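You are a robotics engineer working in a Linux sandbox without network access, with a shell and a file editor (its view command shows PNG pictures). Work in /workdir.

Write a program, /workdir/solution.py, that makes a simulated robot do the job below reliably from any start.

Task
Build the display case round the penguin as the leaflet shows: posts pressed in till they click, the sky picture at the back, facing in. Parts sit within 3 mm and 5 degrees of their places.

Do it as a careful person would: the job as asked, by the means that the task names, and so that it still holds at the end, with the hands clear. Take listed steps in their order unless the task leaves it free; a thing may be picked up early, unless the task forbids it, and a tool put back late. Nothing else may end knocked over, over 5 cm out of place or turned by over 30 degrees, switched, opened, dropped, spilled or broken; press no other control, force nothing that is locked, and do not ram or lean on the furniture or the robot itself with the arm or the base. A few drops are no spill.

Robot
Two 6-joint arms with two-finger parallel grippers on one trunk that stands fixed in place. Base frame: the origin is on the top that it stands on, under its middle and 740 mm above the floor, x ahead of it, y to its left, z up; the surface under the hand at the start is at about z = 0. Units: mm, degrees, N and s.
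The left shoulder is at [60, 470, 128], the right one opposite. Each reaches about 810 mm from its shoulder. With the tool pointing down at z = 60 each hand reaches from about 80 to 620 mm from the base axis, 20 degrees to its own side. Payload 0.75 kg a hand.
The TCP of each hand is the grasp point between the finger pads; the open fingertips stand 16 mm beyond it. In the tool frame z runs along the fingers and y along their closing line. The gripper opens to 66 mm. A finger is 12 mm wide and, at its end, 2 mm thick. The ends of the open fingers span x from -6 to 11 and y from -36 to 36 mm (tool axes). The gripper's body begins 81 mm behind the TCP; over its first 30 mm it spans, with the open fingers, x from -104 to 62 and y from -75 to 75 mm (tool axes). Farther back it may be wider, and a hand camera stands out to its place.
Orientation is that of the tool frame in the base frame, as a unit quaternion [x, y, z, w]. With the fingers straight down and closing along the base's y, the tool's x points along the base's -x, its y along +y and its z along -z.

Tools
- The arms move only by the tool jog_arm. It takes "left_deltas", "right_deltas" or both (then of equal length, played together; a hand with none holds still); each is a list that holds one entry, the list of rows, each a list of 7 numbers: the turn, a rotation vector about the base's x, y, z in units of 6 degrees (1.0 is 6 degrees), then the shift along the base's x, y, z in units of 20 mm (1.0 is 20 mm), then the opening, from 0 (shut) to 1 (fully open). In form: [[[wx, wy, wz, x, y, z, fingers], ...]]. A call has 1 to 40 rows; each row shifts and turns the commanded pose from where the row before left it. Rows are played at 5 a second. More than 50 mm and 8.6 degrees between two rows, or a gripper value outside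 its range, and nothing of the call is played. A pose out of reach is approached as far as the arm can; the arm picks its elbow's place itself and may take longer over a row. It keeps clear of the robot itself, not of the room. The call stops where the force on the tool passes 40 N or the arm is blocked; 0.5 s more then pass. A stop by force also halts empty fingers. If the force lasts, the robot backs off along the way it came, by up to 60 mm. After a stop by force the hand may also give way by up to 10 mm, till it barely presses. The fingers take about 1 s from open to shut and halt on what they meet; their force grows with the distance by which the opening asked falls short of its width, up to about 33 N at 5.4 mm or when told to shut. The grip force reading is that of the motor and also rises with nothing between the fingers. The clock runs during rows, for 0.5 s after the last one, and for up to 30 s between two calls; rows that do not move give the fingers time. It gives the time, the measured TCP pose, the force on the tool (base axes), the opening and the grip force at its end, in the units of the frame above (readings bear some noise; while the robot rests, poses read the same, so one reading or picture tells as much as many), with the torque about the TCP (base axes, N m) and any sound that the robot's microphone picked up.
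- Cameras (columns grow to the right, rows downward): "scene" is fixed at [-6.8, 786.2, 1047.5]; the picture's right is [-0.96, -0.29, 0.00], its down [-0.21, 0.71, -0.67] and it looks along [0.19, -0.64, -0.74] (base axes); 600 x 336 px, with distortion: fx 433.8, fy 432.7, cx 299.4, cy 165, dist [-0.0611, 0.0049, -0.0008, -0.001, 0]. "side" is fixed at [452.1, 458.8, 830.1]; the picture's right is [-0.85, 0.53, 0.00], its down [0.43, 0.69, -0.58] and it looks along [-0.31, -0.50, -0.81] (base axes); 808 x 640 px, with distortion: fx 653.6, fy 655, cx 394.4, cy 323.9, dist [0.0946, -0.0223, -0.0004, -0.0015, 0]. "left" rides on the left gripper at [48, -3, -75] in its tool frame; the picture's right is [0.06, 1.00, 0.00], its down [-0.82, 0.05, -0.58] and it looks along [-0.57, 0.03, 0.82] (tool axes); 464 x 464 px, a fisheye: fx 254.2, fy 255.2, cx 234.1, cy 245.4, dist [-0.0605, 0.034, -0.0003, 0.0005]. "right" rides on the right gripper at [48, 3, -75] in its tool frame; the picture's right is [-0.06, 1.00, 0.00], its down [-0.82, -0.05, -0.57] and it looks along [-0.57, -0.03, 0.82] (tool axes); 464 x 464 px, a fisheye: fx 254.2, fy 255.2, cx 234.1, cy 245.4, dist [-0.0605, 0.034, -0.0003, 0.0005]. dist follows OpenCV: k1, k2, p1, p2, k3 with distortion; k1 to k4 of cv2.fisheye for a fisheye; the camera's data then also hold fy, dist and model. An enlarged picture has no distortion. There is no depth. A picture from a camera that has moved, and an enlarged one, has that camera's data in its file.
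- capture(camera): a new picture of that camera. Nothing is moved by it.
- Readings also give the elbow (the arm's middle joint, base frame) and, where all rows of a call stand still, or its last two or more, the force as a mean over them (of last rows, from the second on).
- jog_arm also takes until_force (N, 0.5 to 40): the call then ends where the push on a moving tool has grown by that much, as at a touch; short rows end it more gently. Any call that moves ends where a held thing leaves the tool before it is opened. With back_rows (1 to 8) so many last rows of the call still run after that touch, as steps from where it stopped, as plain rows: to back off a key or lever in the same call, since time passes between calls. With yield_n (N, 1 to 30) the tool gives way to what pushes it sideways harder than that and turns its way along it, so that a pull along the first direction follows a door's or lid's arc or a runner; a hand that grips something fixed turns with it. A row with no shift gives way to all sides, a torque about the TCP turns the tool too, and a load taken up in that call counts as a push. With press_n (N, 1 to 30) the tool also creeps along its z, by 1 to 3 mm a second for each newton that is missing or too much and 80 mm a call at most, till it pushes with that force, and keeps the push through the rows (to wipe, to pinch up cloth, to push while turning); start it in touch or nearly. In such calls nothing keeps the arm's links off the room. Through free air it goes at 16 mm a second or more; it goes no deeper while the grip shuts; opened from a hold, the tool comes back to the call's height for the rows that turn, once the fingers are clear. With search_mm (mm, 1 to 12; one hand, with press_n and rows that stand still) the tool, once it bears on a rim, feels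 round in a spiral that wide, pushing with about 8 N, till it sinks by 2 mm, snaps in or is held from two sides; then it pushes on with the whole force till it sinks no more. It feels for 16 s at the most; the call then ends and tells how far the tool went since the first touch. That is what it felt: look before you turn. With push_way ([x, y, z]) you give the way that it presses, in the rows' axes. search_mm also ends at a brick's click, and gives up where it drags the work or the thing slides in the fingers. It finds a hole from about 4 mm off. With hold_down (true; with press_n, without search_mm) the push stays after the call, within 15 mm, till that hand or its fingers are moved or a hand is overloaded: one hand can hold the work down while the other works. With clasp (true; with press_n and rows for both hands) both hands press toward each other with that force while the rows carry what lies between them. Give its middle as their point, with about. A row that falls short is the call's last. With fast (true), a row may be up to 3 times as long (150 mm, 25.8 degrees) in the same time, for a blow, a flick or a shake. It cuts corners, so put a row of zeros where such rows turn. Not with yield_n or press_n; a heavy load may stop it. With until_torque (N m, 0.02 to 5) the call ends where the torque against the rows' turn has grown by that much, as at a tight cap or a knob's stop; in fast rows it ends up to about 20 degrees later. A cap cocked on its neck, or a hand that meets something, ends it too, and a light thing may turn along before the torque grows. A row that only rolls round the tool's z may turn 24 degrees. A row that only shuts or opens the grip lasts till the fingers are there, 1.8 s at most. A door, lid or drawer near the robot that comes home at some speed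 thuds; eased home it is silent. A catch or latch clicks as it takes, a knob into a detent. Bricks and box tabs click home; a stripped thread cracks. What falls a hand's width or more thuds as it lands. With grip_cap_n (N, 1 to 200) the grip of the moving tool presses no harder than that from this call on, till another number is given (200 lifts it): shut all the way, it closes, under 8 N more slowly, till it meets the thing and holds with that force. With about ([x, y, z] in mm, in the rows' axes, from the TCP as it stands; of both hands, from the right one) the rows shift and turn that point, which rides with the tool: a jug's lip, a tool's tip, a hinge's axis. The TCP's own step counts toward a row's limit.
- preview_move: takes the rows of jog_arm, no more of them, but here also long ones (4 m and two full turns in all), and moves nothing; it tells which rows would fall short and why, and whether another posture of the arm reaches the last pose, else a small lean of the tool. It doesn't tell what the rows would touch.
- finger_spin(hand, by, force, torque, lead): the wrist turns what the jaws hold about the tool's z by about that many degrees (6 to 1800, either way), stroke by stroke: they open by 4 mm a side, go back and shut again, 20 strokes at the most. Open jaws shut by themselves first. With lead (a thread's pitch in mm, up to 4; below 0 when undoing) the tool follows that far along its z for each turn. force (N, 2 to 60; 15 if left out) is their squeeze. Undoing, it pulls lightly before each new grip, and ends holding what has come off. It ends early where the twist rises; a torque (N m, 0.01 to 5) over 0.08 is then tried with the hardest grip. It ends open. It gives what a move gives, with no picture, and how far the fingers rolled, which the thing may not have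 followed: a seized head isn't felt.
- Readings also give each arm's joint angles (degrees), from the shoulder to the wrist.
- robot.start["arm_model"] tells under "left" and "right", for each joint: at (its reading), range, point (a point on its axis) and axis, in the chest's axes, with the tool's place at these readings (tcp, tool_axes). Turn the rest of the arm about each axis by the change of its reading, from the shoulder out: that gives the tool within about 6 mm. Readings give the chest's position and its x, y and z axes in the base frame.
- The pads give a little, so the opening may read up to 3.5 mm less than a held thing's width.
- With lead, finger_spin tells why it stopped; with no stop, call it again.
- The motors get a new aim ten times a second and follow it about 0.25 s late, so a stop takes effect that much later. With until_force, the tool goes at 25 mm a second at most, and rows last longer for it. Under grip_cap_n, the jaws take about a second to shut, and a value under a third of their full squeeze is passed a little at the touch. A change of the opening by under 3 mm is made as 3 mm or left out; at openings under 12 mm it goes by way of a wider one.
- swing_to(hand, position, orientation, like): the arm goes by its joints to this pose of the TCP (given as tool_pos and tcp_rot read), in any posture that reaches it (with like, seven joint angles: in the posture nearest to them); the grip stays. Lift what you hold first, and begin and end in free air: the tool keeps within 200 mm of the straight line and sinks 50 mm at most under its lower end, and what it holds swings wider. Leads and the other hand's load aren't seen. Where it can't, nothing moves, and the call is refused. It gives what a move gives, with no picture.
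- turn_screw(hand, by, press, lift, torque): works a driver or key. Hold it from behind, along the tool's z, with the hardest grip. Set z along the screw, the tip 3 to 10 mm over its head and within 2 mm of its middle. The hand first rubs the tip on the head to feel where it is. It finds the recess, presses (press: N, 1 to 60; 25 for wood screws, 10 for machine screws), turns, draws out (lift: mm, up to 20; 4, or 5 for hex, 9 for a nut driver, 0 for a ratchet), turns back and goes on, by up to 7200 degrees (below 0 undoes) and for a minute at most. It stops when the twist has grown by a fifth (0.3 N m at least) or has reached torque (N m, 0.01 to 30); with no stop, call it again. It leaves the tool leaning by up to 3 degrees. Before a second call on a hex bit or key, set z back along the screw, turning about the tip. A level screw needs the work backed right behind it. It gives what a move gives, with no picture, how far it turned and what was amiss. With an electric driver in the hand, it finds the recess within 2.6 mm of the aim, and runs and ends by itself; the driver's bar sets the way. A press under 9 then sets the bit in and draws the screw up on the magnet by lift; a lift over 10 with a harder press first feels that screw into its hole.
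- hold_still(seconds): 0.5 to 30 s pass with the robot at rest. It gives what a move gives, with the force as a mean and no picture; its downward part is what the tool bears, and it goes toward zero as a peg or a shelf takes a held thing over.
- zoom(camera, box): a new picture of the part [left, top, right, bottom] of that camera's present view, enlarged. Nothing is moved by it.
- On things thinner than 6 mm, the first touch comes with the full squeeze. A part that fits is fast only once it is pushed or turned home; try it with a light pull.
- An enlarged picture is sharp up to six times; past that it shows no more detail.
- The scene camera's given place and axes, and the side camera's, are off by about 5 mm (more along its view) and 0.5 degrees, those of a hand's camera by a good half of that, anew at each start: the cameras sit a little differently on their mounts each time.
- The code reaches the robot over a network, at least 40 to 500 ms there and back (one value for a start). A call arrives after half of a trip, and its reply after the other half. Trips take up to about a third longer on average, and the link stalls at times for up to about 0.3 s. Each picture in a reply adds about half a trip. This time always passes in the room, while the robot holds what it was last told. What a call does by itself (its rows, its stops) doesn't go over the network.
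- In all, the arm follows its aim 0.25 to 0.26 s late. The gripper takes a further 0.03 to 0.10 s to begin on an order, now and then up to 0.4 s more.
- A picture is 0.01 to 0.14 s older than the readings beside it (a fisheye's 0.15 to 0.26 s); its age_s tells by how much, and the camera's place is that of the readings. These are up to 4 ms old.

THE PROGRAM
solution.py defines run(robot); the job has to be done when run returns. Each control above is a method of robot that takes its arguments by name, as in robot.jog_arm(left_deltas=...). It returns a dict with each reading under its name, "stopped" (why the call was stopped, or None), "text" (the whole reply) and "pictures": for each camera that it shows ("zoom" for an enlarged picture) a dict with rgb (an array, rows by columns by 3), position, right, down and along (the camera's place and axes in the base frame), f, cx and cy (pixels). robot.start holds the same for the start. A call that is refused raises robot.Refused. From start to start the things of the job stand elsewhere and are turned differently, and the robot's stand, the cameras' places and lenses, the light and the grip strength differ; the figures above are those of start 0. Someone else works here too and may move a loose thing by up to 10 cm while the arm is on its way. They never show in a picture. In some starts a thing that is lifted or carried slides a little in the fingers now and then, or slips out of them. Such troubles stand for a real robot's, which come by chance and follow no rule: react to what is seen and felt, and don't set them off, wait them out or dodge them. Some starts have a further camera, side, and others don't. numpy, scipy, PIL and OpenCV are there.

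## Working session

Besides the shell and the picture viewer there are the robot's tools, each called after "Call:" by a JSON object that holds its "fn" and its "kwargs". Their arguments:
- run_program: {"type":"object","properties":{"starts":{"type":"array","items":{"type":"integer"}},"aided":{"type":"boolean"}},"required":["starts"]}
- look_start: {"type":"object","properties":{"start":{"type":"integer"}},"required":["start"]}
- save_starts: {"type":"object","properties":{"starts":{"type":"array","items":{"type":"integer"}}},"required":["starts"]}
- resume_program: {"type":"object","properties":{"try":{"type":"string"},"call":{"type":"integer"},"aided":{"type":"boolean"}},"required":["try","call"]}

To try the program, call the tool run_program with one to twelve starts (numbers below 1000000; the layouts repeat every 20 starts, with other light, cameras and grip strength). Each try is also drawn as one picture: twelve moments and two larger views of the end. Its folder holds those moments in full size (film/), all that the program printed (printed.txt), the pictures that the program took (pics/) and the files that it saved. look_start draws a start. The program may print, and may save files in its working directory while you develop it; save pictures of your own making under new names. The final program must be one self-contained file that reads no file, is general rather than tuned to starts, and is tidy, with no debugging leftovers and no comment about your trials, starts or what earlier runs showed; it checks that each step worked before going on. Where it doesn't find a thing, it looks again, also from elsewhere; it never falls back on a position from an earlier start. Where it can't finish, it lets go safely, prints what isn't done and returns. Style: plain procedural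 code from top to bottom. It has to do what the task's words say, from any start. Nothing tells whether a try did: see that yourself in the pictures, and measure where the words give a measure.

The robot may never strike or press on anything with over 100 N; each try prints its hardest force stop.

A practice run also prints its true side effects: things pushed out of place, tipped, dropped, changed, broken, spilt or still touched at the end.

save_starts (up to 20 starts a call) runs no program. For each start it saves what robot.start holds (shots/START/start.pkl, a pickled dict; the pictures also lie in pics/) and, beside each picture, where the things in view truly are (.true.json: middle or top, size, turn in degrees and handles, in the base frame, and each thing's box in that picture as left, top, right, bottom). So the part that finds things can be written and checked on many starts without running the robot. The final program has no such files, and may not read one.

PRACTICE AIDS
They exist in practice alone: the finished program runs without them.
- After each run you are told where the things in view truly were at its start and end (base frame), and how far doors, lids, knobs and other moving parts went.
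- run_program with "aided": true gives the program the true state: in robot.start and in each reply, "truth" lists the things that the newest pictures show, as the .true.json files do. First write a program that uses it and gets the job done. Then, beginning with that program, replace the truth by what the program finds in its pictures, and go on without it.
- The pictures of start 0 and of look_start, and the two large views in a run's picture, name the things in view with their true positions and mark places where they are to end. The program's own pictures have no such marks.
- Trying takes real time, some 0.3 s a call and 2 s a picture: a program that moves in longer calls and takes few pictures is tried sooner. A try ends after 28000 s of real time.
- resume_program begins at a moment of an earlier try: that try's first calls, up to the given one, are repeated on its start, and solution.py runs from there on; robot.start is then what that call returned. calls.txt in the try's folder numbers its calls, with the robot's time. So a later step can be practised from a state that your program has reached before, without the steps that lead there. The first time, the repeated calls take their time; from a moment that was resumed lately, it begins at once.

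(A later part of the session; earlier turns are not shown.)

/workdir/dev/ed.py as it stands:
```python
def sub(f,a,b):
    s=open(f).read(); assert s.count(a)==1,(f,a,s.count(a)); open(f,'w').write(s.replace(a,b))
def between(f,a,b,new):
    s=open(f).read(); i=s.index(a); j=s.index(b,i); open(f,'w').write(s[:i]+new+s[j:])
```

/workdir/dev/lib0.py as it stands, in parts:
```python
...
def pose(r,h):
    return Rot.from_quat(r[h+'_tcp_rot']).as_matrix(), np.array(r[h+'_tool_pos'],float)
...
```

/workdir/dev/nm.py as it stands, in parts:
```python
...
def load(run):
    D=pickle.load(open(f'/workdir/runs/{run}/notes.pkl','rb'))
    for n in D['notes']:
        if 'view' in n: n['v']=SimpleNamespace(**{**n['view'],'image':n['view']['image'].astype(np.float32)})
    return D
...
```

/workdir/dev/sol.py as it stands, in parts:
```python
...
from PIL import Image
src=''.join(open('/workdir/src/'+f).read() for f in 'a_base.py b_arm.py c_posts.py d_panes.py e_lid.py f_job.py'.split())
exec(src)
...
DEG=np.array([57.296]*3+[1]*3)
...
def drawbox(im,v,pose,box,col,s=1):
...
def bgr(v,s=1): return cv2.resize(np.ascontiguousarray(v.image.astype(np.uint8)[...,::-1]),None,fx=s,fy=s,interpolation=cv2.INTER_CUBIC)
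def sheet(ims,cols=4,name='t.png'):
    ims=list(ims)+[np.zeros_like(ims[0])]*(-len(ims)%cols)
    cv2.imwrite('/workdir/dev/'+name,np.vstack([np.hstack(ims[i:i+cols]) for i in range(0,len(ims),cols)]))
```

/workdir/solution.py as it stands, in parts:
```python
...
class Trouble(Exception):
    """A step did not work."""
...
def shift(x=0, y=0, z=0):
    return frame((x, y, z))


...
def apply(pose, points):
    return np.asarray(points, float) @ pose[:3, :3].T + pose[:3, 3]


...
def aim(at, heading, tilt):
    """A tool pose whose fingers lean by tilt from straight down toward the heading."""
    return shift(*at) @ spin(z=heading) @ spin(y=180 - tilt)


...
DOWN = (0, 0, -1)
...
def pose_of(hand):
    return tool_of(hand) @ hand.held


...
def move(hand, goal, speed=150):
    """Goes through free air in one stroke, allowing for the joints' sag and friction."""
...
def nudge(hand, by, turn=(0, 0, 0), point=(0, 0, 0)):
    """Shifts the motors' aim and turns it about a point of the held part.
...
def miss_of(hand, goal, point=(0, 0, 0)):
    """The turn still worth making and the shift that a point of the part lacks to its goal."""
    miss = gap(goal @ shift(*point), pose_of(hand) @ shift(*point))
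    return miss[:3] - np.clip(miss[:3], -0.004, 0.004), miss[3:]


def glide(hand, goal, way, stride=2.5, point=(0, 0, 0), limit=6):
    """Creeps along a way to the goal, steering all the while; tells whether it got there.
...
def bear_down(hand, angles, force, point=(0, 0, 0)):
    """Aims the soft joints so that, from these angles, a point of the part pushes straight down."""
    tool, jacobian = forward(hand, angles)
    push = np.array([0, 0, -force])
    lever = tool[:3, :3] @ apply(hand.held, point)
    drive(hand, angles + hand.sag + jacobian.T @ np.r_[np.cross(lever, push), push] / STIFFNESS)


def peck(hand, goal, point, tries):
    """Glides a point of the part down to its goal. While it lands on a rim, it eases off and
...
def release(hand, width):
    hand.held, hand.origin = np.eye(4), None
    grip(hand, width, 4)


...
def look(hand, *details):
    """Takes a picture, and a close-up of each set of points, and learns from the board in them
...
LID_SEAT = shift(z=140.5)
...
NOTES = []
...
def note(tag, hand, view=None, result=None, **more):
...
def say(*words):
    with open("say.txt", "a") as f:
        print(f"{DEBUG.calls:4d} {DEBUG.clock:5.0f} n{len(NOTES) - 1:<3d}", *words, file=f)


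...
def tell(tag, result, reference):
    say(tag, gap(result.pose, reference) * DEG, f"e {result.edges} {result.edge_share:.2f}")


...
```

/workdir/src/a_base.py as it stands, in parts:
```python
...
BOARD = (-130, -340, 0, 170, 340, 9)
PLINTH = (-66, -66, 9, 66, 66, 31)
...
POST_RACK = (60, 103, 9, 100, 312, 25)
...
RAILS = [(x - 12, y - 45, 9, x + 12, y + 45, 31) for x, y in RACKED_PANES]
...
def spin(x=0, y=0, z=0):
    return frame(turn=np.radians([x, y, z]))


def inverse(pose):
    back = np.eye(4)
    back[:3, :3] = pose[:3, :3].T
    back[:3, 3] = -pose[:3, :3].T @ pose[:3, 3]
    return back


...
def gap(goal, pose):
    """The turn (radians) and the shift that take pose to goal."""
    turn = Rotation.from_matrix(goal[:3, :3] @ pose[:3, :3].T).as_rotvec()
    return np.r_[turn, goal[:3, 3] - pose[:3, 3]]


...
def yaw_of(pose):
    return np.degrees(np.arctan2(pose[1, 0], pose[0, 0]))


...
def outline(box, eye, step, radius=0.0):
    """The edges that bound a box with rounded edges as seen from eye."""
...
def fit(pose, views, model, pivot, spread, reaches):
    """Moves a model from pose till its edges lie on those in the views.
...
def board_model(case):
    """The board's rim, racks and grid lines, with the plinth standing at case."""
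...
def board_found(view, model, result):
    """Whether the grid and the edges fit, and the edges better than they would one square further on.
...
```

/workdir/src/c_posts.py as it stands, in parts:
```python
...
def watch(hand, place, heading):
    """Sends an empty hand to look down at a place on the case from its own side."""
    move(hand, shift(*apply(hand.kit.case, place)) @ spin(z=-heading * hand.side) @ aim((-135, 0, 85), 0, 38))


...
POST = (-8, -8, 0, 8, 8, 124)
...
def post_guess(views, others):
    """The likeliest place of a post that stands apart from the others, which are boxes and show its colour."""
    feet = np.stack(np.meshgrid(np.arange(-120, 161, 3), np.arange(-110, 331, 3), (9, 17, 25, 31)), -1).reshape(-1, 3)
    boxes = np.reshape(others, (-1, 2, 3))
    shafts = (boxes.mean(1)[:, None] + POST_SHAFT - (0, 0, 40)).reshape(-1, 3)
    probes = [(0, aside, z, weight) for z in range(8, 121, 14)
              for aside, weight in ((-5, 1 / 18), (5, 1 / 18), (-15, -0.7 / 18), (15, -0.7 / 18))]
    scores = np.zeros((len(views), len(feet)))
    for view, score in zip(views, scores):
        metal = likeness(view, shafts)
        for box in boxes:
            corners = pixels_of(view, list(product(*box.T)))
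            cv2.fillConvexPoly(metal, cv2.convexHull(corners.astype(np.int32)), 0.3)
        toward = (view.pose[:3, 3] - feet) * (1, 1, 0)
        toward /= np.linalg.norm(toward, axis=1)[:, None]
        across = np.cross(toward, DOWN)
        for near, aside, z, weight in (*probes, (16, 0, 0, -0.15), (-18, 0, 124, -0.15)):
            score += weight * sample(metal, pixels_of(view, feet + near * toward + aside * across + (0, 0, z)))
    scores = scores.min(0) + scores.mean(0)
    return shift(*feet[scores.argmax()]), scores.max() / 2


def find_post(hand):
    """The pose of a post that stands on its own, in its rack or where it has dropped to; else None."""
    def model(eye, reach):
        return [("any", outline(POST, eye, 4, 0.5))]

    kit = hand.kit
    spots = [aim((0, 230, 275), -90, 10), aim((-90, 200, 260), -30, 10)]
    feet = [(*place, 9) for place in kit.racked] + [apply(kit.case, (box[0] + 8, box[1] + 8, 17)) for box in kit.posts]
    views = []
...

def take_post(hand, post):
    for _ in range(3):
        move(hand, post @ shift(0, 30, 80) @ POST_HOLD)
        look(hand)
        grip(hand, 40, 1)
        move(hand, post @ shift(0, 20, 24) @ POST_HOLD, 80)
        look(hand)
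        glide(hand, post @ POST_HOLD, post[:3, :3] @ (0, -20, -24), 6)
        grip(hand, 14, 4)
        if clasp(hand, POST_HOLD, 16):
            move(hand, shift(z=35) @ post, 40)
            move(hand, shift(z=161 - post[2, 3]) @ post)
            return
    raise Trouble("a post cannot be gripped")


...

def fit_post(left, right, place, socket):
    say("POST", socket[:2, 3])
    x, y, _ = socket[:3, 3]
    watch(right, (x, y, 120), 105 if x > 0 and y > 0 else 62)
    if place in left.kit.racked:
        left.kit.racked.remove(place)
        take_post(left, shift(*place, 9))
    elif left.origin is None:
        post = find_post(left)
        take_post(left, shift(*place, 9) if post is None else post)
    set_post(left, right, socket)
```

```bash
cd /workdir/dev; cat > t114.py <<'E'
from sol import *
def V(n):
    v=SimpleNamespace(**n['view']); v.image=v.image.astype(np.float32); return v
C=[]
for D in sorted(glob.glob('/workdir/runs/041*')):
    N=pickle.load(open(D+'/notes.pkl','rb'))['notes']
    S=[n for n in N if n['tag'].startswith('stray')]
    for i in range(0,len(S),4):
        q=S[i:i+4]; C.append((D[-3:],[V(n) for n in q],q[0]['feet'],q[3]['known']))
model=lambda eye,reach:[("any",outline(POST,eye,4,0.5))]
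ims=[]
for name,vs,feet,known in C:
    g,c=post_guess(vs[:2],[np.tile(f,2)+POST for f in feet])
    line=f"{name} known {known[:3,3].round()} {yaw_of(known):4.0f} guess {g[:3,3]} {c:.2f}"
    for reaches,step in (((4,3,2,1.2),15),((8,6,4,3,2,1.2),15),((8,6,4,3,2,1.2),10)):
        r=max([fit(g@spin(z=y),vs[2:],model,g[:3,3],(0.01,0.01,8,3,3,3),reaches) for y in range(0,90,step)],key=lambda e:e.edge_share)
        e=gap(r.pose,known)*DEG
        line+=f" | {(e[2]+45)%90-45:4.0f} {np.hypot(*e[3:5]):4.1f} {r.edge_share:.2f}"
    print(line)
E
python3 t114.py
```

```text
521 known [ 78. 288.   8.]   -0 guess [ 84. 292.   9.] 0.76 |    0  3.7 0.78 |    4  3.9 0.74 |    0  3.7 0.79
521 known [11. 87.  9.]    8 guess [ 9. 91.  9.] 0.86 |    1  1.5 0.99 |    1  1.5 0.99 |    1  1.5 0.99
521 known [ -3. 108.   7.]  -15 guess [  0. 106.   9.] 0.87 |   -0  1.1 1.00 |   -0  1.1 1.00 |   -0  1.1 1.00
521 known [ 81. 125.   8.]    0 guess [ 81. 124.   9.] 0.62 |  -38  2.7 0.73 |  -38  2.7 0.73 |  -38  2.7 0.74
521 known [ 81. 125.   8.]    0 guess [ 78. 127.  25.] 0.59 |  -38  3.7 0.75 |  -27  3.9 0.65 |  -38  3.7 0.71
521 known [ 81. 125.   8.]    0 guess [ 84. 124.   9.] 0.53 |   31  4.0 0.68 |  -38  6.2 0.68 |  -26  4.3 0.67
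522 known [ 78. 289.  30.]    1 guess [ 81. 292.  17.] 0.77 |   -2  2.0 0.76 |    4  2.3 0.76 |    4  2.3 0.77
522 known [ 78. 235.  11.]    0 guess [ 81. 235.  17.] 0.53 |   -1  2.0 0.64 |  -22  5.6 0.62 |   41  2.4 0.63
522 known [-10. 111.   7.]    9 guess [-12. 112.   9.] 0.91 |   -0  0.5 0.97 |   -0  0.5 0.97 |   -0  0.5 0.97
522 known [-4. 86.  9.]  -24 guess [-3. 88.  9.] 0.81 |    0  0.8 0.99 |    0  0.8 0.99 |    0  0.8 0.99
527 known [-7. 85. 16.]  -13 guess [-6. 85.  9.] 0.84 |   -0  1.9 0.99 |   -0  1.9 0.99 |   -0  1.9 0.99
527 known [ 80. 235.   9.]   -0 guess [ 81. 235.   9.] 0.38 |   -0  0.6 0.68 |   -1  0.4 0.67 |   -0  0.6 0.68
527 known [-4. 96.  9.]    6 guess [-6. 97.  9.] 0.87 |    1  1.2 1.00 |    1  1.2 1.00 |    1  1.2 1.00
527 known [ 14. 118.   9.]   34 guess [  9. 118.   9.] 0.54 |  -34  4.8 0.73 |    1  1.6 0.99 |    1  1.6 0.99
527 known [ 14. 118.   9.]   34 guess [ 12. 115.   9.] 0.61 |   -0  2.1 0.99 |   -0  2.1 0.99 |   -0  2.1 0.99
528 known [-11. 119.   9.]    6 guess [-12. 121.   9.] 0.85 |    0  1.8 0.97 |    0  1.8 0.97 |    0  1.8 0.97
528 known [-17. 122.   7.]  -18 guess [-15. 121.   9.] 0.89 |   -0  1.0 1.00 |   -0  1.0 1.00 |   -0  1.0 1.00
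528 known [-19.  89.   7.]   38 guess [-21.  88.   9.] 0.76 |   -0  0.3 0.99 |   -0  0.3 0.99 |   -0  0.3 0.99
528 known [ 80. 128.  10.]    0 guess [ 81. 127.   9.] 0.46 |   39  4.4 0.78 |  -39  9.7 0.68 |  -39  9.7 0.68
528 known [ 80. 128.  10.]    0 guess [ 84. 124.   9.] 0.56 |   32  7.2 0.74 |  -11 11.1 0.67 |  -25  6.3 0.69
528 known [ 80. 128.  10.]    0 guess [ 84. 124.   9.] 0.53 |   32  5.9 0.75 |  -26  5.7 0.70 |  -21  5.2 0.69
533 known [-15. 110.  15.]   -0 guess [147.  34.  25.] 0.27 |  -38 175.0 0.48 |   34 177.9 0.47 |   38 179.2 0.47
533 known [-15. 110.  15.]   -0 guess [147.  34.  25.] 0.28 |  -37 174.8 0.49 |  -39 174.8 0.46 |   38 178.6 0.46
533 known [-15. 110.  15.]   -0 guess [159. 184.  17.] 0.26 |    6 190.3 0.45 |   11 190.5 0.46 |    1 191.0 0.47
```

```bash
cd /workdir/src; PYTHONPATH=../dev python3 - <<'E'
from ed import *
between('c_posts.py','def find_post(hand):','def take_post','''def find_post(hand, holes):
    """The pose of a post that stands in one of these holes or wherever it has dropped to.
    If none is seen, the first hole is the place to feel for it."""
    def model(eye, reach):
        return [("any", outline(POST, eye, 4, 0.5))]

    kit = hand.kit
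    feet = [(*place, 9) for place in kit.racked] + [apply(kit.case, (x + 8, y + 8, 17)) for x, y, *_ in kit.posts]
    spots = [aim((0, 230, 275), -90, 10), aim((-90, 200, 260), -30, 10)]
    views, close_ups = [], []
    for spot in spots:
        move(hand, spot)
        views += look(hand)
    guess = post_guess(views, [np.tile(foot, 2) + POST for foot in feet])
    say("STRAY guess", guess[:3, 3])
    note("stray0", hand, views[0], None, feet=feet)
    note("stray1", hand, views[1], None, feet=feet)
    for hole in holes:
        if np.linalg.norm(gap(hole, guess)[3:5]) < 8:
            return hole
    for spot in reversed(spots):
        move(hand, spot)
        close_ups.append(look(hand, apply(guess, [(0, 0, -20), (0, 0, 150)]))[1])
    note("stray2", hand, close_ups[0], None)
    note("stray3", hand, close_ups[1], None)
    results = [fit(guess @ spin(z=yaw), close_ups, model, guess[:3, 3], (0.01, 0.01, 8, 3, 3, 3), (8, 6, 4, 3, 2, 1.2))
               for yaw in range(0, 90, 15)]
    result = max(results, key=lambda each: each.edge_share)
    tell("STRAY fit", result, np.eye(4))
    if result.edge_share < 0.85:
        return holes[0]
    return result.pose @ spin(z=-90 * round((yaw_of(result.pose) - 25) / 90))


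''')
sub('c_posts.py','''    scores = scores.min(0) + scores.mean(0)
    return shift(*feet[scores.argmax()]), scores.max() / 2
''','''    return shift(*feet[np.argmax(scores.min(0) + scores.mean(0))])
''')
s=open('c_posts.py').read()
s=s[:s.index('def fit_post')]+'''def fit_post(left, right, place, socket):
    """Takes a post from its place in the rack, or from where an earlier go has left it, to its socket."""
    say("POST", socket[:2, 3])
    kit, (x, y, _) = left.kit, socket[:3, 3]
    watch(right, (x, y, 120), 105 if x > 0 and y > 0 else 62)
    if place in kit.racked:
        kit.racked.remove(place)
        kit.clicked = False
        take_post(left, shift(*place, 9))
    elif left.origin is None:
        if kit.clicked:
            return
        take_post(left, find_post(left, [shift(*place, 9), kit.case @ socket @ shift(z=-7)]))
    set_post(left, right, socket)
'''
open('c_posts.py','w').write(s)
E
grep -n "clicked" *.py | grep -v "^x"; grep -h "snap" ../runs/0[34]*/say.txt | wc -l; python3 - <<'E'
# do snaps ever come outside a press?
import glob
bad=0;n=0
for f in glob.glob('/workdir/runs/0[34]*/say.txt'):
    L=open(f).read().split('\n')
    for i,l in enumerate(L):
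        if 'snap' in l:
            n+=1
            prev=' '.join(L[max(0,i-3):i+3])
            if 'press' not in prev and 'clicked' not in prev: bad+=1; print(f,l[:120])
print(n,bad)
E
cat > x14.py <<'E'


RNG = np.random.default_rng()
PLAN = dict(done=set(), known=None, lid=False)
plain_set_post, plain_find_post, plain_set_lid = set_post, find_post, set_lid


def set_post(hand, other, socket):
    kit = hand.kit
    n = len(kit.posts)
    if n not in PLAN["done"]:
        PLAN["done"].add(n)
        mode = RNG.choice(["set", "rack", "socket", "plinth"], p=[0.3, 0.3, 0.25, 0.15])
        if mode == "plinth" and n > 1:
            mode = "socket"
        if mode == "rack":
            move(hand, shift(z=36) @ hand.origin)
            look(hand)
            peck(hand, shift(z=1) @ hand.origin, (0, 0, 0), [(0, 0), (1, 1), (-1, 1), (-1, -1), (1, -1)])
        elif mode == "socket":
            global press_post
            keep = press_post

            def press_post(hand, socket):
                for _ in range(8):
                    turn, miss = miss_of(hand, socket)
                    if np.abs(turn).max() < 0.008:
                        break
                    nudge(hand, (*0.6 * miss[:2], -1.0 if miss[2] < 7 else 0), 0.6 * turn)
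                raise StopIteration
            try:
                plain_set_post(hand, other, socket)
            except StopIteration:
                pass
            press_post = keep
        else:
            x, y, yaw = RNG.uniform([-25, 82, -30], [42, 98, 40]) if mode == "set" else RNG.uniform([-25, 48, -15], [25, 54, 15])
            z = 9 if mode == "set" else 31
            move(hand, shift(x, y, 161) @ spin(z=yaw))
            look(hand)
            move(hand, shift(x, y, z + 31) @ spin(z=yaw), 80)
            look(hand)
            glide(hand, shift(x, y, z - 6) @ spin(z=yaw), DOWN, 3, limit=5)
        bear_down(hand, hand.angles, 0)
        PLAN["known"] = pose_of(hand)
        say("   !! INJECT", mode, gap(pose_of(hand), np.eye(4)) * DEG)
        release(hand, 40)
        move(hand, pose_of(hand) @ shift(z=-50), 60)
        raise Trouble("injected slip")
    plain_set_post(hand, other, socket)


def find_post(hand, holes):
    post = plain_find_post(hand, holes)
    NOTES[-1]["known"] = PLAN["known"]
    if np.linalg.norm(gap(post, PLAN["known"])[3:5]) > 12:
        say("   !! STRAY MISSED")
    return post


def set_lid(hand, other):
    if not PLAN["lid"]:
        PLAN["lid"] = True
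        x, y, z = RNG.uniform([-8, -8, 20], [8, 8, 55])
        move(hand, hand.kit.case @ LID_SEAT @ shift(z=55))
        move(hand, hand.kit.case @ LID_SEAT @ shift(x, y, z))
        say("   !! INJECT lid", round(x), round(y), round(z))
        release(hand, 40)
        raise Trouble("injected slip")
    plain_set_lid(hand, other)
E
./mk x14.py; awk 'length>120{print NR": "length}' ../solution.py
```

```text
b_arm.py:45:    hand.kit.clicked |= "snap" in str(reply.get("heard"))
c_posts.py:206:        if hand.kit.clicked or miss_of(hand, socket)[1][2] > 17 or hand.force[2] > 32:
c_posts.py:214:    kit.clicked = False
c_posts.py:227:        if kit.clicked:
c_posts.py:243:        kit.clicked = False
c_posts.py:246:        if kit.clicked:
f_job.py:62:    kit = SimpleNamespace(case=np.eye(4), racked=list(RACKED_POSTS), posts=[], clicked=False)
255
255 0
unused []
long lines [1083, 1527, 1579]
1083: 128
1527: 132
1579: 129
```

Call:
{"fn": "run_program", "kwargs": {"starts": [521,528,533,534,535], "aided": false}}

```text
start 521: the program ran to its end; ended at 1099 s after 733 calls; force stops 0; side effects: none; picture: runs/042_start521/film.png
truly, at the start (base frame, mm): sky pane middle [420.0, -165.0, 68.0], turned -90.0 degrees; clear pane middle [360.0, -165.0, 68.0], turned -90.0 degrees; clear pane middle [300.0, -165.0, 68.0], turned -90.0 degrees; clear pane middle [240.0, -165.0, 68.0], turned -90.0 degrees; case lid middle [256.0, 329.0, 22.0], turned -93.0 degrees; grooved corner post middle [405.0, 340.0, 75.0], turned -90.0 degrees; grooved corner post middle [405.0, 285.0, 75.0], turned -90.0 degrees; grooved corner post middle [405.0, 230.0, 75.0], turned -90.0 degrees; grooved corner post middle [405.0, 175.0, 75.0], turned -90.0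 degrees; penguin plinth middle [325.0, 50.0, 54.0], turned -90.0 degrees; blue work board middle [345.0, 50.0, 16.0], turned -90.0 degrees; display case leaflet middle [634.0, -27.0, 133.0], turned -90.0 degrees
truly, at the end (base frame, mm): sky pane middle [376.0, 52.0, 86.0], turned -90.0 degrees; clear pane middle [360.0, -165.0, 68.0], turned -90.0 degrees; clear pane middle [300.0, -165.0, 68.0], turned -90.0 degrees; clear pane middle [180.0, -157.0, 55.0], turned -91.0 degrees; case lid middle [256.0, 329.0, 22.0], turned -93.0 degrees; grooved corner post middle [377.0, -1.0, 83.0], turned -90.0 degrees; grooved corner post middle [273.0, -1.0, 83.0], turned -90.0 degrees; grooved corner post middle [272.0, 103.0, 83.0], turned -90.0 degrees; grooved corner post middle [376.0, 103.0, 83.0], turned -90.0 degrees; penguin plinth middle [324.0, 51.0, 54.0], turned -90.0 degrees; blue work board middle [345.0, 50.0, 16.0], turned -90.0 degrees; display case leaflet middle [634.0, -27.0, 133.0], turned -90.0 degrees; clay doughnut middle [290.0, 630.0, 9.0], turned 90.0 degrees
Stopped, since the left hand's camera does not see the board. Not done: left pane, right pane, front pane, lid.

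start 528: the program ran to its end; ended at 1017 s after 629 calls; force stops 0; side effects: none; picture: runs/042_start528/film.png
truly, at the start (base frame, mm): sky pane middle [370.0, -165.0, 68.0], turned -90.0 degrees; clear pane middle [310.0, -165.0, 68.0], turned -90.0 degrees; clear pane middle [250.0, -165.0, 68.0], turned -90.0 degrees; clear pane middle [190.0, -165.0, 68.0], turned -90.0 degrees; case lid middle [228.0, 353.0, 22.0], turned 89.0 degrees; grooved corner post middle [355.0, 340.0, 75.0], turned -90.0 degrees; grooved corner post middle [355.0, 285.0, 75.0], turned -90.0 degrees; grooved corner post middle [355.0, 230.0, 75.0], turned -90.0 degrees; grooved corner post middle [355.0, 175.0, 75.0], turned -90.0 degrees; penguin plinth middle [275.0, 50.0, 54.0], turned -90.0 degrees; blue work board middle [295.0, 50.0, 16.0], turned -90.0 degrees; display case leaflet middle [576.0, 70.0, 133.0], turned -89.0 degrees; clay doughnut middle [240.0, 630.0, 9.0], turned 90.0 degrees
truly, at the end (base frame, mm): sky pane middle [370.0, -166.0, 68.0], turned -90.0 degrees; clear pane middle [310.0, -165.0, 68.0], turned -90.0 degrees; clear pane middle [250.0, -165.0, 68.0], turned -90.0 degrees; clear pane middle [190.0, -165.0, 68.0], turned -90.0 degrees; case lid middle [228.0, 353.0, 22.0], turned 88.0 degrees; grooved corner post middle [325.0, -1.0, 83.0], turned -91.0 degrees; grooved corner post middle [221.0, 0.0, 83.0], turned -90.0 degrees; grooved corner post middle [222.0, 104.0, 83.0], turned -91.0 degrees; grooved corner post middle [326.0, 103.0, 83.0], turned -91.0 degrees; penguin plinth middle [274.0, 51.0, 54.0], turned -91.0 degrees; blue work board middle [295.0, 50.0, 16.0], turned -90.0 degrees; display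 case leaflet middle [576.0, 70.0, 133.0], turned -89.0 degrees; clay doughnut middle [240.0, 630.0, 9.0], turned 90.0 degrees
Stopped, since the right hand's camera does not see the board. Not done: sky pane, left pane, right pane, front pane, lid.

start 533: the program ran to its end; ended at 1175 s after 945 calls; force stops 0; side effects: none; picture: runs/042_start533/film.png
truly, at the start (base frame, mm): sky pane middle [370.0, -215.0, 68.0], turned -90.0 degrees; clear pane middle [310.0, -215.0, 68.0], turned -90.0 degrees; clear pane middle [250.0, -215.0, 68.0], turned -90.0 degrees; clear pane middle [190.0, -215.0, 68.0], turned -90.0 degrees; case lid middle [248.0, 181.0, 22.0], turned 91.0 degrees; grooved corner post middle [355.0, 290.0, 75.0], turned -90.0 degrees; grooved corner post middle [355.0, 235.0, 75.0], turned -90.0 degrees; grooved corner post middle [355.0, 180.0, 75.0], turned -90.0 degrees; grooved corner post middle [355.0, 125.0, 75.0], turned -90.0 degrees; penguin plinth middle [275.0, 0.0, 54.0], turned -90.0 degrees; blue work board middle [295.0, 0.0, 16.0], turned -90.0 degrees; display case leaflet middle [561.0, -12.0, 133.0], turned -90.0 degrees
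truly, at the end (base frame, mm): sky pane middle [326.0, 0.0, 86.0], turned -90.0 degrees; clear pane middle [275.0, -52.0, 86.0], turned -180.0 degrees; clear pane middle [222.0, 0.0, 86.0], turned -90.0 degrees; clear pane middle [275.0, 52.0, 86.0], turned 0.0 degrees; case lid middle [275.0, 0.0, 154.0], turned 90.0 degrees; grooved corner post middle [327.0, -52.0, 83.0], turned -89.0 degrees; grooved corner post middle [223.0, -52.0, 83.0], turned -90.0 degrees; grooved corner post middle [223.0, 52.0, 83.0], turned -90.0 degrees; grooved corner post middle [327.0, 52.0, 83.0], turned -90.0 degrees; penguin plinth middle [275.0, 0.0, 54.0], turned -90.0 degrees; blue work board middle [295.0, 0.0, 16.0], turned -90.0 degrees; display case leaflet middle [561.0, -12.0, 133.0], turned -90.0 degrees; clay doughnut middle [240.0, 580.0, 9.0], turned 90.0 degrees
The display case is built.

start 534: the program ran to its end; ended at 464 s after 369 calls; force stops 0; side effects: none; picture: runs/042_start534/film.png
truly, at the start (base frame, mm): sky pane middle [420.0, -165.0, 68.0], turned -90.0 degrees; clear pane middle [360.0, -165.0, 68.0], turned -90.0 degrees; clear pane middle [300.0, -165.0, 68.0], turned -90.0 degrees; clear pane middle [240.0, -165.0, 68.0], turned -90.0 degrees; case lid middle [239.0, 232.0, 22.0], turned 95.0 degrees; grooved corner post middle [405.0, 340.0, 75.0], turned -90.0 degrees; grooved corner post middle [405.0, 285.0, 75.0], turned -90.0 degrees; grooved corner post middle [405.0, 230.0, 75.0], turned -90.0 degrees; grooved corner post middle [405.0, 175.0, 75.0], turned -90.0 degrees; penguin plinth middle [325.0, 50.0, 54.0], turned -90.0 degrees; blue work board middle [345.0, 50.0, 16.0], turned -90.0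 degrees; display case leaflet middle [637.0, 78.0, 133.0], turned -89.0 degrees; clay doughnut middle [290.0, 630.0, 9.0], turned 90.0 degrees
truly, at the end (base frame, mm): sky pane middle [420.0, -165.0, 68.0], turned -90.0 degrees; clear pane middle [360.0, -165.0, 68.0], turned -90.0 degrees; clear pane middle [300.0, -165.0, 68.0], turned -90.0 degrees; clear pane middle [240.0, -165.0, 68.0], turned -90.0 degrees; case lid middle [239.0, 232.0, 22.0], turned 95.0 degrees; grooved corner post middle [377.0, -2.0, 83.0], turned -90.0 degrees; grooved corner post middle [305.0, 100.0, 97.0], turned -79.0 degrees; grooved corner post middle [405.0, 230.0, 75.0], turned -90.0 degrees; grooved corner post middle [405.0, 175.0, 75.0], turned -90.0 degrees; penguin plinth middle [325.0, 50.0, 54.0], turned -90.0 degrees; blue work board middle [345.0, 50.0, 16.0], turned -90.0 degrees; display case leaflet middle [637.0, 78.0, 133.0], turned -89.0 degrees; clay doughnut middle [290.0, 630.0, 9.0], turned 90.0 degrees
Stopped, since a post cannot be gripped. Not done: front right post, front left post, back left post, sky pane, left pane, right pane, front pane, lid.

start 535: the program ran to its end; ended at 1349 s after 969 calls; force stops 0; side effects: none; picture: runs/042_start535/film.png
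truly, at the start (base frame, mm): sky pane middle [370.0, -215.0, 68.0], turned -90.0 degrees; clear pane middle [310.0, -215.0, 68.0], turned -90.0 degrees; clear pane middle [250.0, -215.0, 68.0], turned -90.0 degrees; clear pane middle [190.0, -215.0, 68.0], turned -90.0 degrees; case lid middle [247.0, 255.0, 22.0], turned -10.0 degrees; grooved corner post middle [355.0, 290.0, 75.0], turned -90.0 degrees; grooved corner post middle [355.0, 235.0, 75.0], turned -90.0 degrees; grooved corner post middle [355.0, 180.0, 75.0], turned -90.0 degrees; grooved corner post middle [355.0, 125.0, 75.0], turned -90.0 degrees; penguin plinth middle [275.0, 0.0, 54.0], turned -90.0 degrees; blue work board middle [295.0, 0.0, 16.0], turned -90.0 degrees; display case leaflet middle [590.0, 2.0, 133.0], turned -89.0 degrees; clay doughnut middle [240.0, 580.0, 9.0], turned 90.0 degrees
truly, at the end (base frame, mm): sky pane middle [326.0, 1.0, 86.0], turned -90.0 degrees; clear pane middle [275.0, -50.0, 86.0], turned -180.0 degrees; clear pane middle [223.0, 2.0, 86.0], turned -90.0 degrees; clear pane middle [275.0, 54.0, 86.0], turned 0.0 degrees; case lid middle [275.0, 1.0, 154.0], turned 0.0 degrees; grooved corner post middle [326.0, -51.0, 83.0], turned -90.0 degrees; grooved corner post middle [222.0, -50.0, 83.0], turned -90.0 degrees; grooved corner post middle [223.0, 54.0, 83.0], turned -90.0 degrees; grooved corner post middle [327.0, 53.0, 83.0], turned -89.0 degrees; penguin plinth middle [275.0, 2.0, 54.0], turned -90.0 degrees; blue work board middle [295.0, 0.0, 16.0], turned -90.0 degrees; display case leaflet middle [590.0, 2.0, 133.0], turned -89.0 degrees; clay doughnut middle [240.0, 580.0, 9.0], turned 90.0 degrees
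The display case is built.
```

```bash
cd /workdir; for r in runs/042*; do echo "== $r"; grep -E "POST|PANE|LID|INJECT|STRAY|RETRY|TROUBLE|NOT|FINAL|LOST|!!" $r/say.txt | grep -v snap | cut -c1-130; done
```

```text
== runs/042_start521
  15    27 n3   POST [ 52. -52.]
  48    78 n7      !! INJECT set [-0.6   0.06 19.28  2.95 79.91  9.32]
  50    83 n7   RETRY injected slip
  57    96 n8   POST [ 52. -52.]
  62   106 n10  STRAY guess [ 0. 82.  9.]
  68   113 n18  STRAY fit [-0.   -0.   19.19  1.87 81.48  9.13] e 154 0.99
 127   193 n33  POST [-52. -52.]
 181   267 n36     !! INJECT rack [  0.18   0.43  -0.08  78.73 236.63   8.14]
 183   271 n36  RETRY injected slip
 190   285 n37  POST [-52. -52.]
 195   295 n39  STRAY guess [ 81. 235.   9.]
 257   379 n56  POST [-52.  52.]
 313   453 n71     !! INJECT socket [ -0.29  -0.25   0.17 -52.89  55.24  19.07]
 315   458 n71  RETRY injected slip
 322   471 n72  POST [-52.  52.]
 327   482 n74  STRAY guess [-54.  55.  25.]
 386   561 n91  POST [52. 52.]
 439   630 n106    !! INJECT socket [-0.15 -0.05  0.   50.37 54.28 18.36]
 441   635 n106 RETRY injected slip
 448   648 n107 POST [52. 52.]
 453   660 n109 STRAY guess [54. 49. 17.]
 515   748 n127 PANE back right [  0.    0.  103.6]
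 608   868 n147 PANE left left [ 0.   0.  95.5]
 635   916 n150 LOST 0
 638   921 n151 LOST 108
 641   926 n152 LOST 108
 643   932 n153 RETRY the left hand's camera does not see the board
 648   941 n154 PANE left left [ 0.   0.  95.5]
 652   951 n154 LOST 0
 655   956 n155 LOST 108
 658   962 n156 LOST 108
 660   968 n157 RETRY the left hand's camera does not see the board
 665   976 n158 PANE left left [ 0.   0.  95.5]
 669   986 n158 LOST 0
 672   991 n159 LOST 108
 675   997 n160 LOST 108
 677  1002 n161 RETRY the left hand's camera does not see the board
 682  1011 n162 PANE left left [ 0.   0.  95.5]
 686  1021 n162 LOST 0
 689  1026 n163 LOST 108
 692  1031 n164 LOST 108
 694  1037 n165 TROUBLE the left hand's camera does not see the board
== runs/042_start528
  15    30 n3   POST [ 52. -52.]
  49    85 n7      !! INJECT plinth [ -0.75   0.44 -13.95 -12.65  49.03  31.3 ]
  51    90 n7   RETRY injected slip
  58   103 n8   POST [ 52. -52.]
  63   113 n10  STRAY guess [-12.  55.  31.]
  69   121 n18  STRAY fit [ -0.    -0.    76.32 -11.88  50.55  31.22] e 155 0.99
 129   207 n33  POST [-52. -52.]
 164   262 n37     !! INJECT set [-0.83 -0.2  22.54 26.89 80.99  8.03]
 166   266 n37  RETRY injected slip
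 173   281 n38  POST [-52. -52.]
 178   292 n40  STRAY guess [24. 85.  9.]
 184   299 n48  STRAY fit [ 0.   -0.   22.64 26.35 82.22  9.01] e 154 0.99
 247   390 n63  POST [-52.  52.]
 298   464 n78     !! INJECT socket [ -0.08  -0.12  -0.5  -53.24  55.6   18.48]
 300   468 n78  RETRY injected slip
 307   482 n79  POST [-52.  52.]
 312   494 n81  STRAY guess [-54.  52.  25.]
 374   582 n98  POST [52. 52.]
 427   657 n113    !! INJECT socket [-0.27 -0.69 -0.42 51.2  55.93 17.76]
 429   661 n113 RETRY injected slip
 436   675 n114 POST [52. 52.]
 441   687 n116 STRAY guess [54. 49.  9.]
 502   779 n134 PANE back right [ 0.   0.  98.2]
 526   820 n136 LOST 0
 529   826 n137 LOST 108
 532   832 n138 LOST 108
 534   838 n139 RETRY the right hand's camera does not see the board
 539   847 n140 PANE back right [ 0.   0.  98.2]
 543   858 n140 LOST 0
 546   863 n141 LOST 108
 549   868 n142 LOST 108
 551   874 n143 RETRY the right hand's camera does not see the board
 556   884 n144 PANE back right [ 0.   0.  98.2]
 560   895 n144 LOST 0
 563   900 n145 LOST 108
 566   906 n146 LOST 108
 568   912 n147 RETRY the right hand's camera does not see the board
 573   920 n148 PANE back right [ 0.   0.  98.2]
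 577   932 n148 LOST 0
 580   937 n149 LOST 108
 583   943 n150 LOST 108
 585   949 n151 TROUBLE the right hand's camera does not see the board
== runs/042_start533
  15    23 n3   POST [ 52. -52.]
  51    71 n7      !! INJECT plinth [-0.86  0.05  5.54 23.48 45.74 30.06]
  53    75 n7   RETRY injected slip
  60    87 n8   POST [ 52. -52.]
  65    96 n10  STRAY guess [24. 49. 31.]
  71   102 n18  STRAY fit [-0.   -0.    4.11 23.22 48.28 31.48] e 154 0.99
 128   168 n33  POST [-52. -52.]
 164   214 n37     !! INJECT set [-0.52  0.18 -0.38 -8.29 85.1   7.29]
 166   218 n37  RETRY injected slip
 173   231 n38  POST [-52. -52.]
 178   240 n40  STRAY guess [-9. 85. 17.]
 184   246 n48  STRAY fit [-0.   -0.   -0.1  -7.89 86.64  9.6 ] e 155 0.99
 248   319 n63  POST [-52.  52.]
 286   366 n66     !! INJECT rack [  0.11   0.26   0.23  80.57 179.96   8.75]
 288   370 n66  RETRY injected slip
 295   382 n67  POST [-52.  52.]
 300   392 n69  STRAY guess [ 84. 181.   9.]
 357   458 n86  POST [52. 52.]
 391   502 n90     !! INJECT set [-0.55 -0.17 36.76 14.65 94.15  8.86]
 393   507 n90  RETRY injected slip
 400   520 n91  POST [52. 52.]
 405   530 n93  STRAY guess [12. 91.  9.]
 411   536 n101 STRAY fit [-0.   -0.   36.76 14.51 94.34  9.06] e 154 0.99
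 480   620 n117 PANE back right [ 0.   0.  90.1]
 565   714 n137 PANE left left [  0.    0.  103.6]
 654   818 n158 PANE right right [ 0.   0.  90.1]
 741   913 n178 PANE front right [ 0.   0.  90.1]
 822  1002 n198 LID
 848  1042 n200    !! INJECT lid 1 -6 45
 849  1044 n200 RETRY injected slip
 856  1055 n201 LID
 939  1163 n227 FINAL [-0.06 -0.06 -0.1   0.11 -0.62 -0.24]
== runs/042_start534
  15    22 n3   POST [ 52. -52.]
  51    67 n7      !! INJECT set [-0.95 -0.06 32.56 21.91 85.33  8.34]
  53    71 n7   RETRY injected slip
  60    83 n8   POST [ 52. -52.]
  65    91 n10  STRAY guess [18. 88.  9.]
  71    97 n18  STRAY fit [-0.    0.   32.91 19.9  87.95  9.06] e 155 0.99
 131   162 n33  POST [-52. -52.]
 167   205 n37     !! INJECT plinth [ -0.71  -0.18  11.21 -19.64  49.19  29.76]
 169   209 n37  RETRY injected slip
 176   221 n38  POST [-52. -52.]
 181   230 n40  STRAY guess [-21.  58.  31.]
 187   235 n48  STRAY fit [  0.    -0.    11.13 -19.65  49.68  22.78] e 112 0.72
 187   235 n48     !! STRAY MISSED
 234   290 n54  RETRY a post cannot be gripped
 241   303 n55  POST [-52. -52.]
 246   311 n57  STRAY guess [-21.  55.  31.]
 252   316 n65  STRAY fit [ -0.    -0.01  11.02 -19.74  49.78  31.22] e 129 0.83
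 252   316 n65     !! STRAY MISSED
 298   370 n71  RETRY a post cannot be gripped
 305   383 n72  POST [-52. -52.]
 310   392 n74  STRAY guess [-21.  55.  31.]
 316   397 n82  STRAY fit [ -0.    -0.    11.1  -19.64  49.73  31.16] e 132 0.85
 316   397 n82     !! STRAY MISSED
 363   452 n88  TROUBLE a post cannot be gripped
== runs/042_start535
  15    25 n3   POST [ 52. -52.]
  50    77 n7      !! INJECT set [ -0.22   0.35 -12.05 -17.71  88.41   7.77]
  52    82 n7   RETRY injected slip
  59    95 n8   POST [ 52. -52.]
  64   104 n10  STRAY guess [-18.  91.  17.]
  70   111 n18  STRAY fit [ -0.01  -0.01  77.71 -16.67  90.69   9.45] e 156 1.00
 132   193 n33  POST [-52. -52.]
 189   268 n48     !! INJECT socket [ -0.21  -0.43  -0.25 -53.19 -50.48  19.67]
 191   272 n48  RETRY injected slip
 198   286 n49  POST [-52. -52.]
 203   296 n51  STRAY guess [-54. -56.  17.]
 261   372 n68  POST [-52.  52.]
 302   429 n71     !! INJECT rack [  0.42  -0.05  -0.17  79.78 179.84   9.04]
 304   434 n71  RETRY injected slip
 311   447 n72  POST [-52.  52.]
 316   458 n74  STRAY guess [ 84. 178.   9.]
 378   540 n91  POST [52. 52.]
 411   587 n95     !! INJECT set [ -0.41   0.08  14.86 -24.36  82.53   9.1 ]
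 413   591 n95  RETRY injected slip
 420   605 n96  POST [52. 52.]
 425   616 n98  STRAY guess [-27.  82.   9.]
 431   623 n106 STRAY fit [ -0.    -0.01  15.4  -25.88  83.64   9.46] e 156 1.00
 501   718 n122 PANE back right [ 0.   0.  90.1]
 586   825 n142 PANE left left [  0.    0.  103.6]
 677   945 n163 PANE right right [ 0.   0.  90.1]
 767  1058 n183 PANE front right [ 0.   0.  90.1]
 848  1159 n203 LID
 874  1203 n205    !! INJECT lid 8 -5 44
 875  1205 n205 RETRY injected slip
 882  1217 n206 LID
 963  1335 n232 FINAL [-0.01  0.01  0.    0.15 -0.62 -0.18]
```

```bash
cd /workdir; grep -n -A22 "^def sight_board" src/b_arm.py; grep -n -A16 "^def board_found" src/a_base.py; grep -n -A14 "^def find_board" src/a_base.py; grep -A45 "PANE back" runs/042_start528/say.txt | cut -c1-170 | head -70
```

```text
236:def sight_board(hand, spans):
237-    """A view that shows the board, and the board's fit in it. The board is sought as far afield as
238-    each of the spans in turn, and the hand rises and draws back after each picture that fails."""
239-    for span in spans:
240-        view = snapshot(hand)
241-        board = find_board(view, hand.kit.case, span)
242-        if board is not None:
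243-            return view, board
244-        say("LOST", span)
245-        note("lost", hand, view)
246-        move(hand, shift(z=25) @ pose_of(hand), 60)
247-        move(hand, shift(*-40 * view.pose[:2, 2]) @ pose_of(hand), 60)
248-    raise Trouble(f"the {hand.name} hand's camera does not see the board")
249-
250-
251-def look(hand, *details):
252-    """Takes a picture, and a close-up of each set of points, and learns from the board in them
253-    where the hand truly is. Gives the views."""
254-    wide, board = sight_board(hand, (0, 108, 108))
255-    views, eye = [wide, *(close_up(hand, wide, points) for points in details)], wide.pose[:3, 3]
256-    if details:
257-        board = fit(board.pose, views, board_model(hand.kit.case), eye, (1, 1, 1, 3, 3, 3), (2, 1.5))
258-    for view in views:
364:def board_found(view, model, result):
365-    """Whether the grid and the edges fit, and the edges better than they would one square further on.
366-    Less proof will do where the board was expected, and no grid where the edges leave no doubt."""
367-    eye = apply(inverse(result.pose), view.pose[:3, 3])
368-    need, lead = (0.75, 0) if np.linalg.norm((eye - view.pose[:3, 3])[:2]) < 4 else (1, 5)
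369-    if min(result.lines / 100, result.line_share / 0.25, result.edges / 40, result.edge_share / 0.4) < need:
370-        if result.edges < 90 or result.edge_share < 0.75:
371-            return False
372-        lead = 10
373-    parts = model(eye, 10)
374-    for axis in np.eye(3)[:2]:
375-        counts = []
376-        for step in (0, 10, -10):
377-            found = [match(view, result.pose @ shift(*axis * step), kind, edges[np.abs(edges[:, 1] @ axis) < 1], 3)
378-                     for kind, edges in parts]
379-            counts.append(sum(((np.abs(each[2]) < 0.7 + each[3]) & (each[3] > 0.4)).sum() for each in found if each))
380-        if counts[0] - max(counts[1:]) < lead:
385:def find_board(view, case, span):
386-    """Where the board is in the frame that the view's pose is given in; None if it isn't seen."""
387-    eye, model = view.pose[:3, 3], board_model(case)
388-    spread, wide = (4, 4, 4, 10, 10, 10), (20, 14, 8, 5, 4, 3, 2)
389-    if span == 0:
390-        for reaches in ((7, 5, 4, 2), wide):
391-            result = fit(np.eye(4), [view], model, eye, spread, reaches)
392-            if board_found(view, model, result):
393-                return result
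394-    edges = np.concatenate([edges for _, edges in model(eye, 10)])[::2]
395-    results = [fit(guess, [view], model, eye, spread, wide) for guess in board_guesses(view, edges, max(span, 42), 4)]
396-    result = max(results, key=lambda each: each.edges * each.edge_share * (each.line_share + 0.1))
397-    return result if board_found(view, model, result) else None
398-
399-
 502   779 n134 PANE back right [ 0.   0.  98.2]
 511   797 n136   glide  r -0.6 0.5 -0.5 | -1.4 -15.2 30.2 F 0.5 -0.3 2.3 0
 512   798 n136   glide  r -0.5 0.4 -0.2 | -0.3 -11.3 23.6 F -1.2 -0.3 0.8 0
 513   800 n136   glide  r -0.0 0.2 -0.3 | 0.6 -9.6 20.9 F 0.8 0.1 1.7 2.9
 514   801 n136   glide  r -0.1 0.2 -0.4 | 0.2 -5.7 16.1 F 0.2 0.0 1.7 3.1
 515   802 n136   glide  r -0.1 0.2 -0.0 | 0.0 -3.7 10.3 F 0.7 -0.1 2.4 2.9
 516   804 n136   glide  r -0.2 0.3 0.1 | -0.9 -2.2 6.8 F 0.8 0.4 1.8 4.1
 517   805 n136   glide  r -0.2 0.4 -0.0 | 0.2 -1.3 2.3 F 0.5 -1.0 1.8 2.7
 518   806 n136   glide  r -0.1 0.3 -0.1 | 0.0 -0.5 1.8 F 0.3 -0.1 2.6 3.1
 519   808 n136   glide  r -0.2 0.3 0.0 | -0.2 -0.1 0.2 F -0.1 -0.3 2.1 2.7
 526   820 n136 LOST 0
 529   826 n137 LOST 108
 532   832 n138 LOST 108
 534   838 n139 RETRY the right hand's camera does not see the board
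 539   847 n140 case [-0.   -0.   -0.06  0.04  0.14  0.  ] e 30 0.94
 539   847 n140 PANE back right [ 0.   0.  98.2]
 543   858 n140 LOST 0
 546   863 n141 LOST 108
 549   868 n142 LOST 108
 551   874 n143 RETRY the right hand's camera does not see the board
 556   884 n144 case [ 0.   -0.   -0.13 -0.11  0.11 -0.  ] e 30 0.94
 556   884 n144 PANE back right [ 0.   0.  98.2]
 560   895 n144 LOST 0
 563   900 n145 LOST 108
 566   906 n146 LOST 108
 568   912 n147 RETRY the right hand's camera does not see the board
 573   920 n148 case [ 0.    0.    0.25  0.22 -0.11 -0.  ] e 30 0.94
 573   920 n148 PANE back right [ 0.   0.  98.2]
 577   932 n148 LOST 0
 580   937 n149 LOST 108
 583   943 n150 LOST 108
 585   949 n151 TROUBLE the right hand's camera does not see the board
 594   965 n153   glide  r -0.5 -0.2 0.2 | -2.3 -1.3 33.3 F -0.1 -0.9 1.3 0
 595   966 n153   glide  r -0.6 0.0 0.3 | -3.4 -0.6 31.3 F -0.5 -1.5 0.1 0
 596   968 n153   glide  r -0.4 0.1 0.5 | -2.9 0.8 29.2 F -1.7 -1.0 0.0 0
 597   969 n153   glide  r -0.2 0.0 0.4 | -1.7 1.6 28.2 F -1.1 -0.7 0.8 0.6
 598   970 n153   glide  r -0.2 0.0 0.4 | -0.8 1.1 27.2 F -0.4 0.5 1.6 1.2
 599   972 n153   glide  r -0.2 -0.0 0.4 | -0.2 0.5 26.0 F -0.1 -0.9 1.1 1.6
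 600   973 n153   glide  r -0.2 -0.2 0.4 | 1.9 -0.3 25.2 F 0.6 -0.8 0.9 2.3
 601   974 n153   glide  r -0.2 -0.2 0.1 | 2.6 -0.3 22.9 F 0.4 -0.6 1.0 1.7
 602   976 n153   glide  r -0.2 -0.2 -0.0 | 1.5 -0.8 20.4 F 0.6 1.5 1.5 0.8
 603   977 n153   glide  r -0.2 -0.2 -0.1 | 1.9 -0.7 18.8 F 1.1 -0.9 1.7 0.7
 604   978 n153   glide  r -0.2 -0.2 -0.1 | 0.8 0.3 17.3 F 0.4 0.5 1.9 0.9
 605   980 n153   glide  r -0.0 -0.3 -0.1 | 0.5 0.6 16.3 F 1.2 -0.4 4.3 1.5
 606   981 n153   glide  r 0.1 -0.4 -0.2 | 0.6 1.2 16.1 F 2.2 -0.8 7.0 2.8
 606   981 n153 peck
 609   985 n153   glide  r 0.1 -0.1 -0.5 | 0.7 0.6 16.3 F -0.4 -1.5 2.2 1.8
 610   986 n153   glide  r 0.3 0.0 -0.8 | 1.3 0.7 16.2 F -0.7 -2.8 6.0 3.3
 611   988 n153   glide  r 0.6 -0.1 -0.5 | 1.8 1.1 16.2 F -0.7 -2.1 5.2 5.0
 611   988 n153 peck
 614   992 n153   glide  r 0.4 0.1 -0.4 | 0.7 2.5 16.1 F -0.2 -0.3 1.3 1.7
 615   993 n153   glide  r 0.7 0.1 -0.6 | 1.0 2.5 16.0 F 0.4 0.8 3.7 3.2
 616   994 n153   glide  r 0.2 -0.1 -0.0 | 1.1 0.2 13.1 F 0.3 0.4 1.1 1.9
 617   996 n153   glide  r 0.1 -0.1 0.2 | 0.6 -0.6 11.3 F 0.6 -0.6 1.8 1.7
 618   997 n153   glide  r 0.0 -0.0 0.1 | 0.2 -1.2 9.6 F 1.1 -0.4 1.4 1.6
 619   998 n153   glide  r -0.0 0.0 -0.0 | 0.2 -0.9 8.0 F 1.1 -0.1 1.9 1.6
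 620  1000 n153   glide  r -0.0 -0.0 0.1 | -0.1 -0.4 6.6 F 0.8 0.1 2.0 1.8
 621  1001 n153   glide  r -0.1 -0.2 0.0 | -0.1 -0.2 5.4 F 1.4 0.2 0.8 2.2
 622  1002 n153   glide  r -0.2 -0.1 0.1 | -0.3 -0.1 2.9 F 0.5 0.0 1.4 1.3
 623  1004 n153   glide  r -0.1 -0.0 -0.0 | 0.1 0.1 1.6 F 0.1 0.5 1.0 1.2
 624  1005 n153   glide  r -0.1 -0.1 -0.2 | 0.7 0.3 0.5 F 0.5 -0.2 1.7 1.4
 624  1005 n153   back   r -0.1 -0.1 -0.2 | -0.3 -0.7 1.5 F 0.5 -0.2 1.7 w 1.9
```

```bash
cd /workdir/dev; cat > t115.py <<'E'
from sol import *
def V(n):
    v=SimpleNamespace(**n['view']); v.image=v.image.astype(np.float32); return v
ims=[]
for D in ('042_start521','042_start528'):
    N=pickle.load(open('/workdir/runs/'+D+'/notes.pkl','rb'))['notes']
    for n in [n for n in N if n['tag']=='lost'][:3]:
        v=V(n); model=board_model(n['case']); eye=v.pose[:3,3]
        for reaches in ((7,5,4,2),(20,14,8,5,4,3,2)):
            r=fit(np.eye(4),[v],model,eye,(4,4,4,10,10,10),reaches)
            print(D,n['call'],eye.round(),'moved',(apply(inverse(r.pose),eye)-eye).round(1),(gap(r.pose,np.eye(4))*DEG)[:3],r.edges,round(r.edge_share,2),r.lines,round(r.line_share,2),board_found(v,model,r))
        im=bgr(v)
        for b in [BOARD,POST_RACK,*RAILS]: drawbox(im,v,np.eye(4),b,(0,255,0))
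        drawbox(im,v,n['case'],PLINTH,(255,0,255))
        ims.append(im)
sheet(ims,3)
E
python3 t115.py
```

```text
042_start521 635 [-85.  54. 298.] moved [-9.1 -1.2 -2.9] [ 0.27  0.64 -0.8 ] 13 0.06 20 0.1 False
042_start521 635 [-85.  54. 298.] moved [-44.8  -6.3 -10.3] [ 0.4   4.88 -1.99] 34 0.16 21 0.09 False
042_start521 638 [-126.   52.  325.] moved [-10.1   6.   -2.3] [1.21 0.74 0.38] 18 0.08 24 0.09 False
042_start521 638 [-126.   52.  325.] moved [ -6.6 -15.8   2.8] [-0.74 -0.11 -0.78] 15 0.07 30 0.11 False
042_start521 641 [-166.   50.  351.] moved [-8.8  6.   1.4] [0.46 0.88 0.27] 12 0.05 25 0.1 False
042_start521 641 [-166.   50.  351.] moved [-41.4   0.5 -14. ] [1.69 6.2  0.26] 18 0.07 17 0.07 False
042_start528 526 [ 47. -75. 293.] moved [-5.4  0.3 -0.9] [-0.36  0.03  0.05] 119 0.65 519 0.86 False
042_start528 526 [ 47. -75. 293.] moved [-5.5  0.3 -0.9] [-0.36  0.04  0.05] 119 0.65 518 0.86 False
042_start528 529 [  46. -113.  319.] moved [-4.9 -0.5 -0.8] [-0.47  0.01 -0.03] 119 0.63 416 0.88 False
042_start528 529 [  46. -113.  319.] moved [-5.  -0.5 -0.8] [-0.47  0.03 -0.03] 119 0.63 414 0.88 False
042_start528 532 [  44. -151.  346.] moved [-4.9 -0.8 -0.5] [-0.47  0.1   0.15] 121 0.62 279 0.85 False
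042_start528 532 [  44. -151.  346.] moved [-4.9 -0.8 -0.5] [-0.46  0.1   0.15] 121 0.62 281 0.85 False
```

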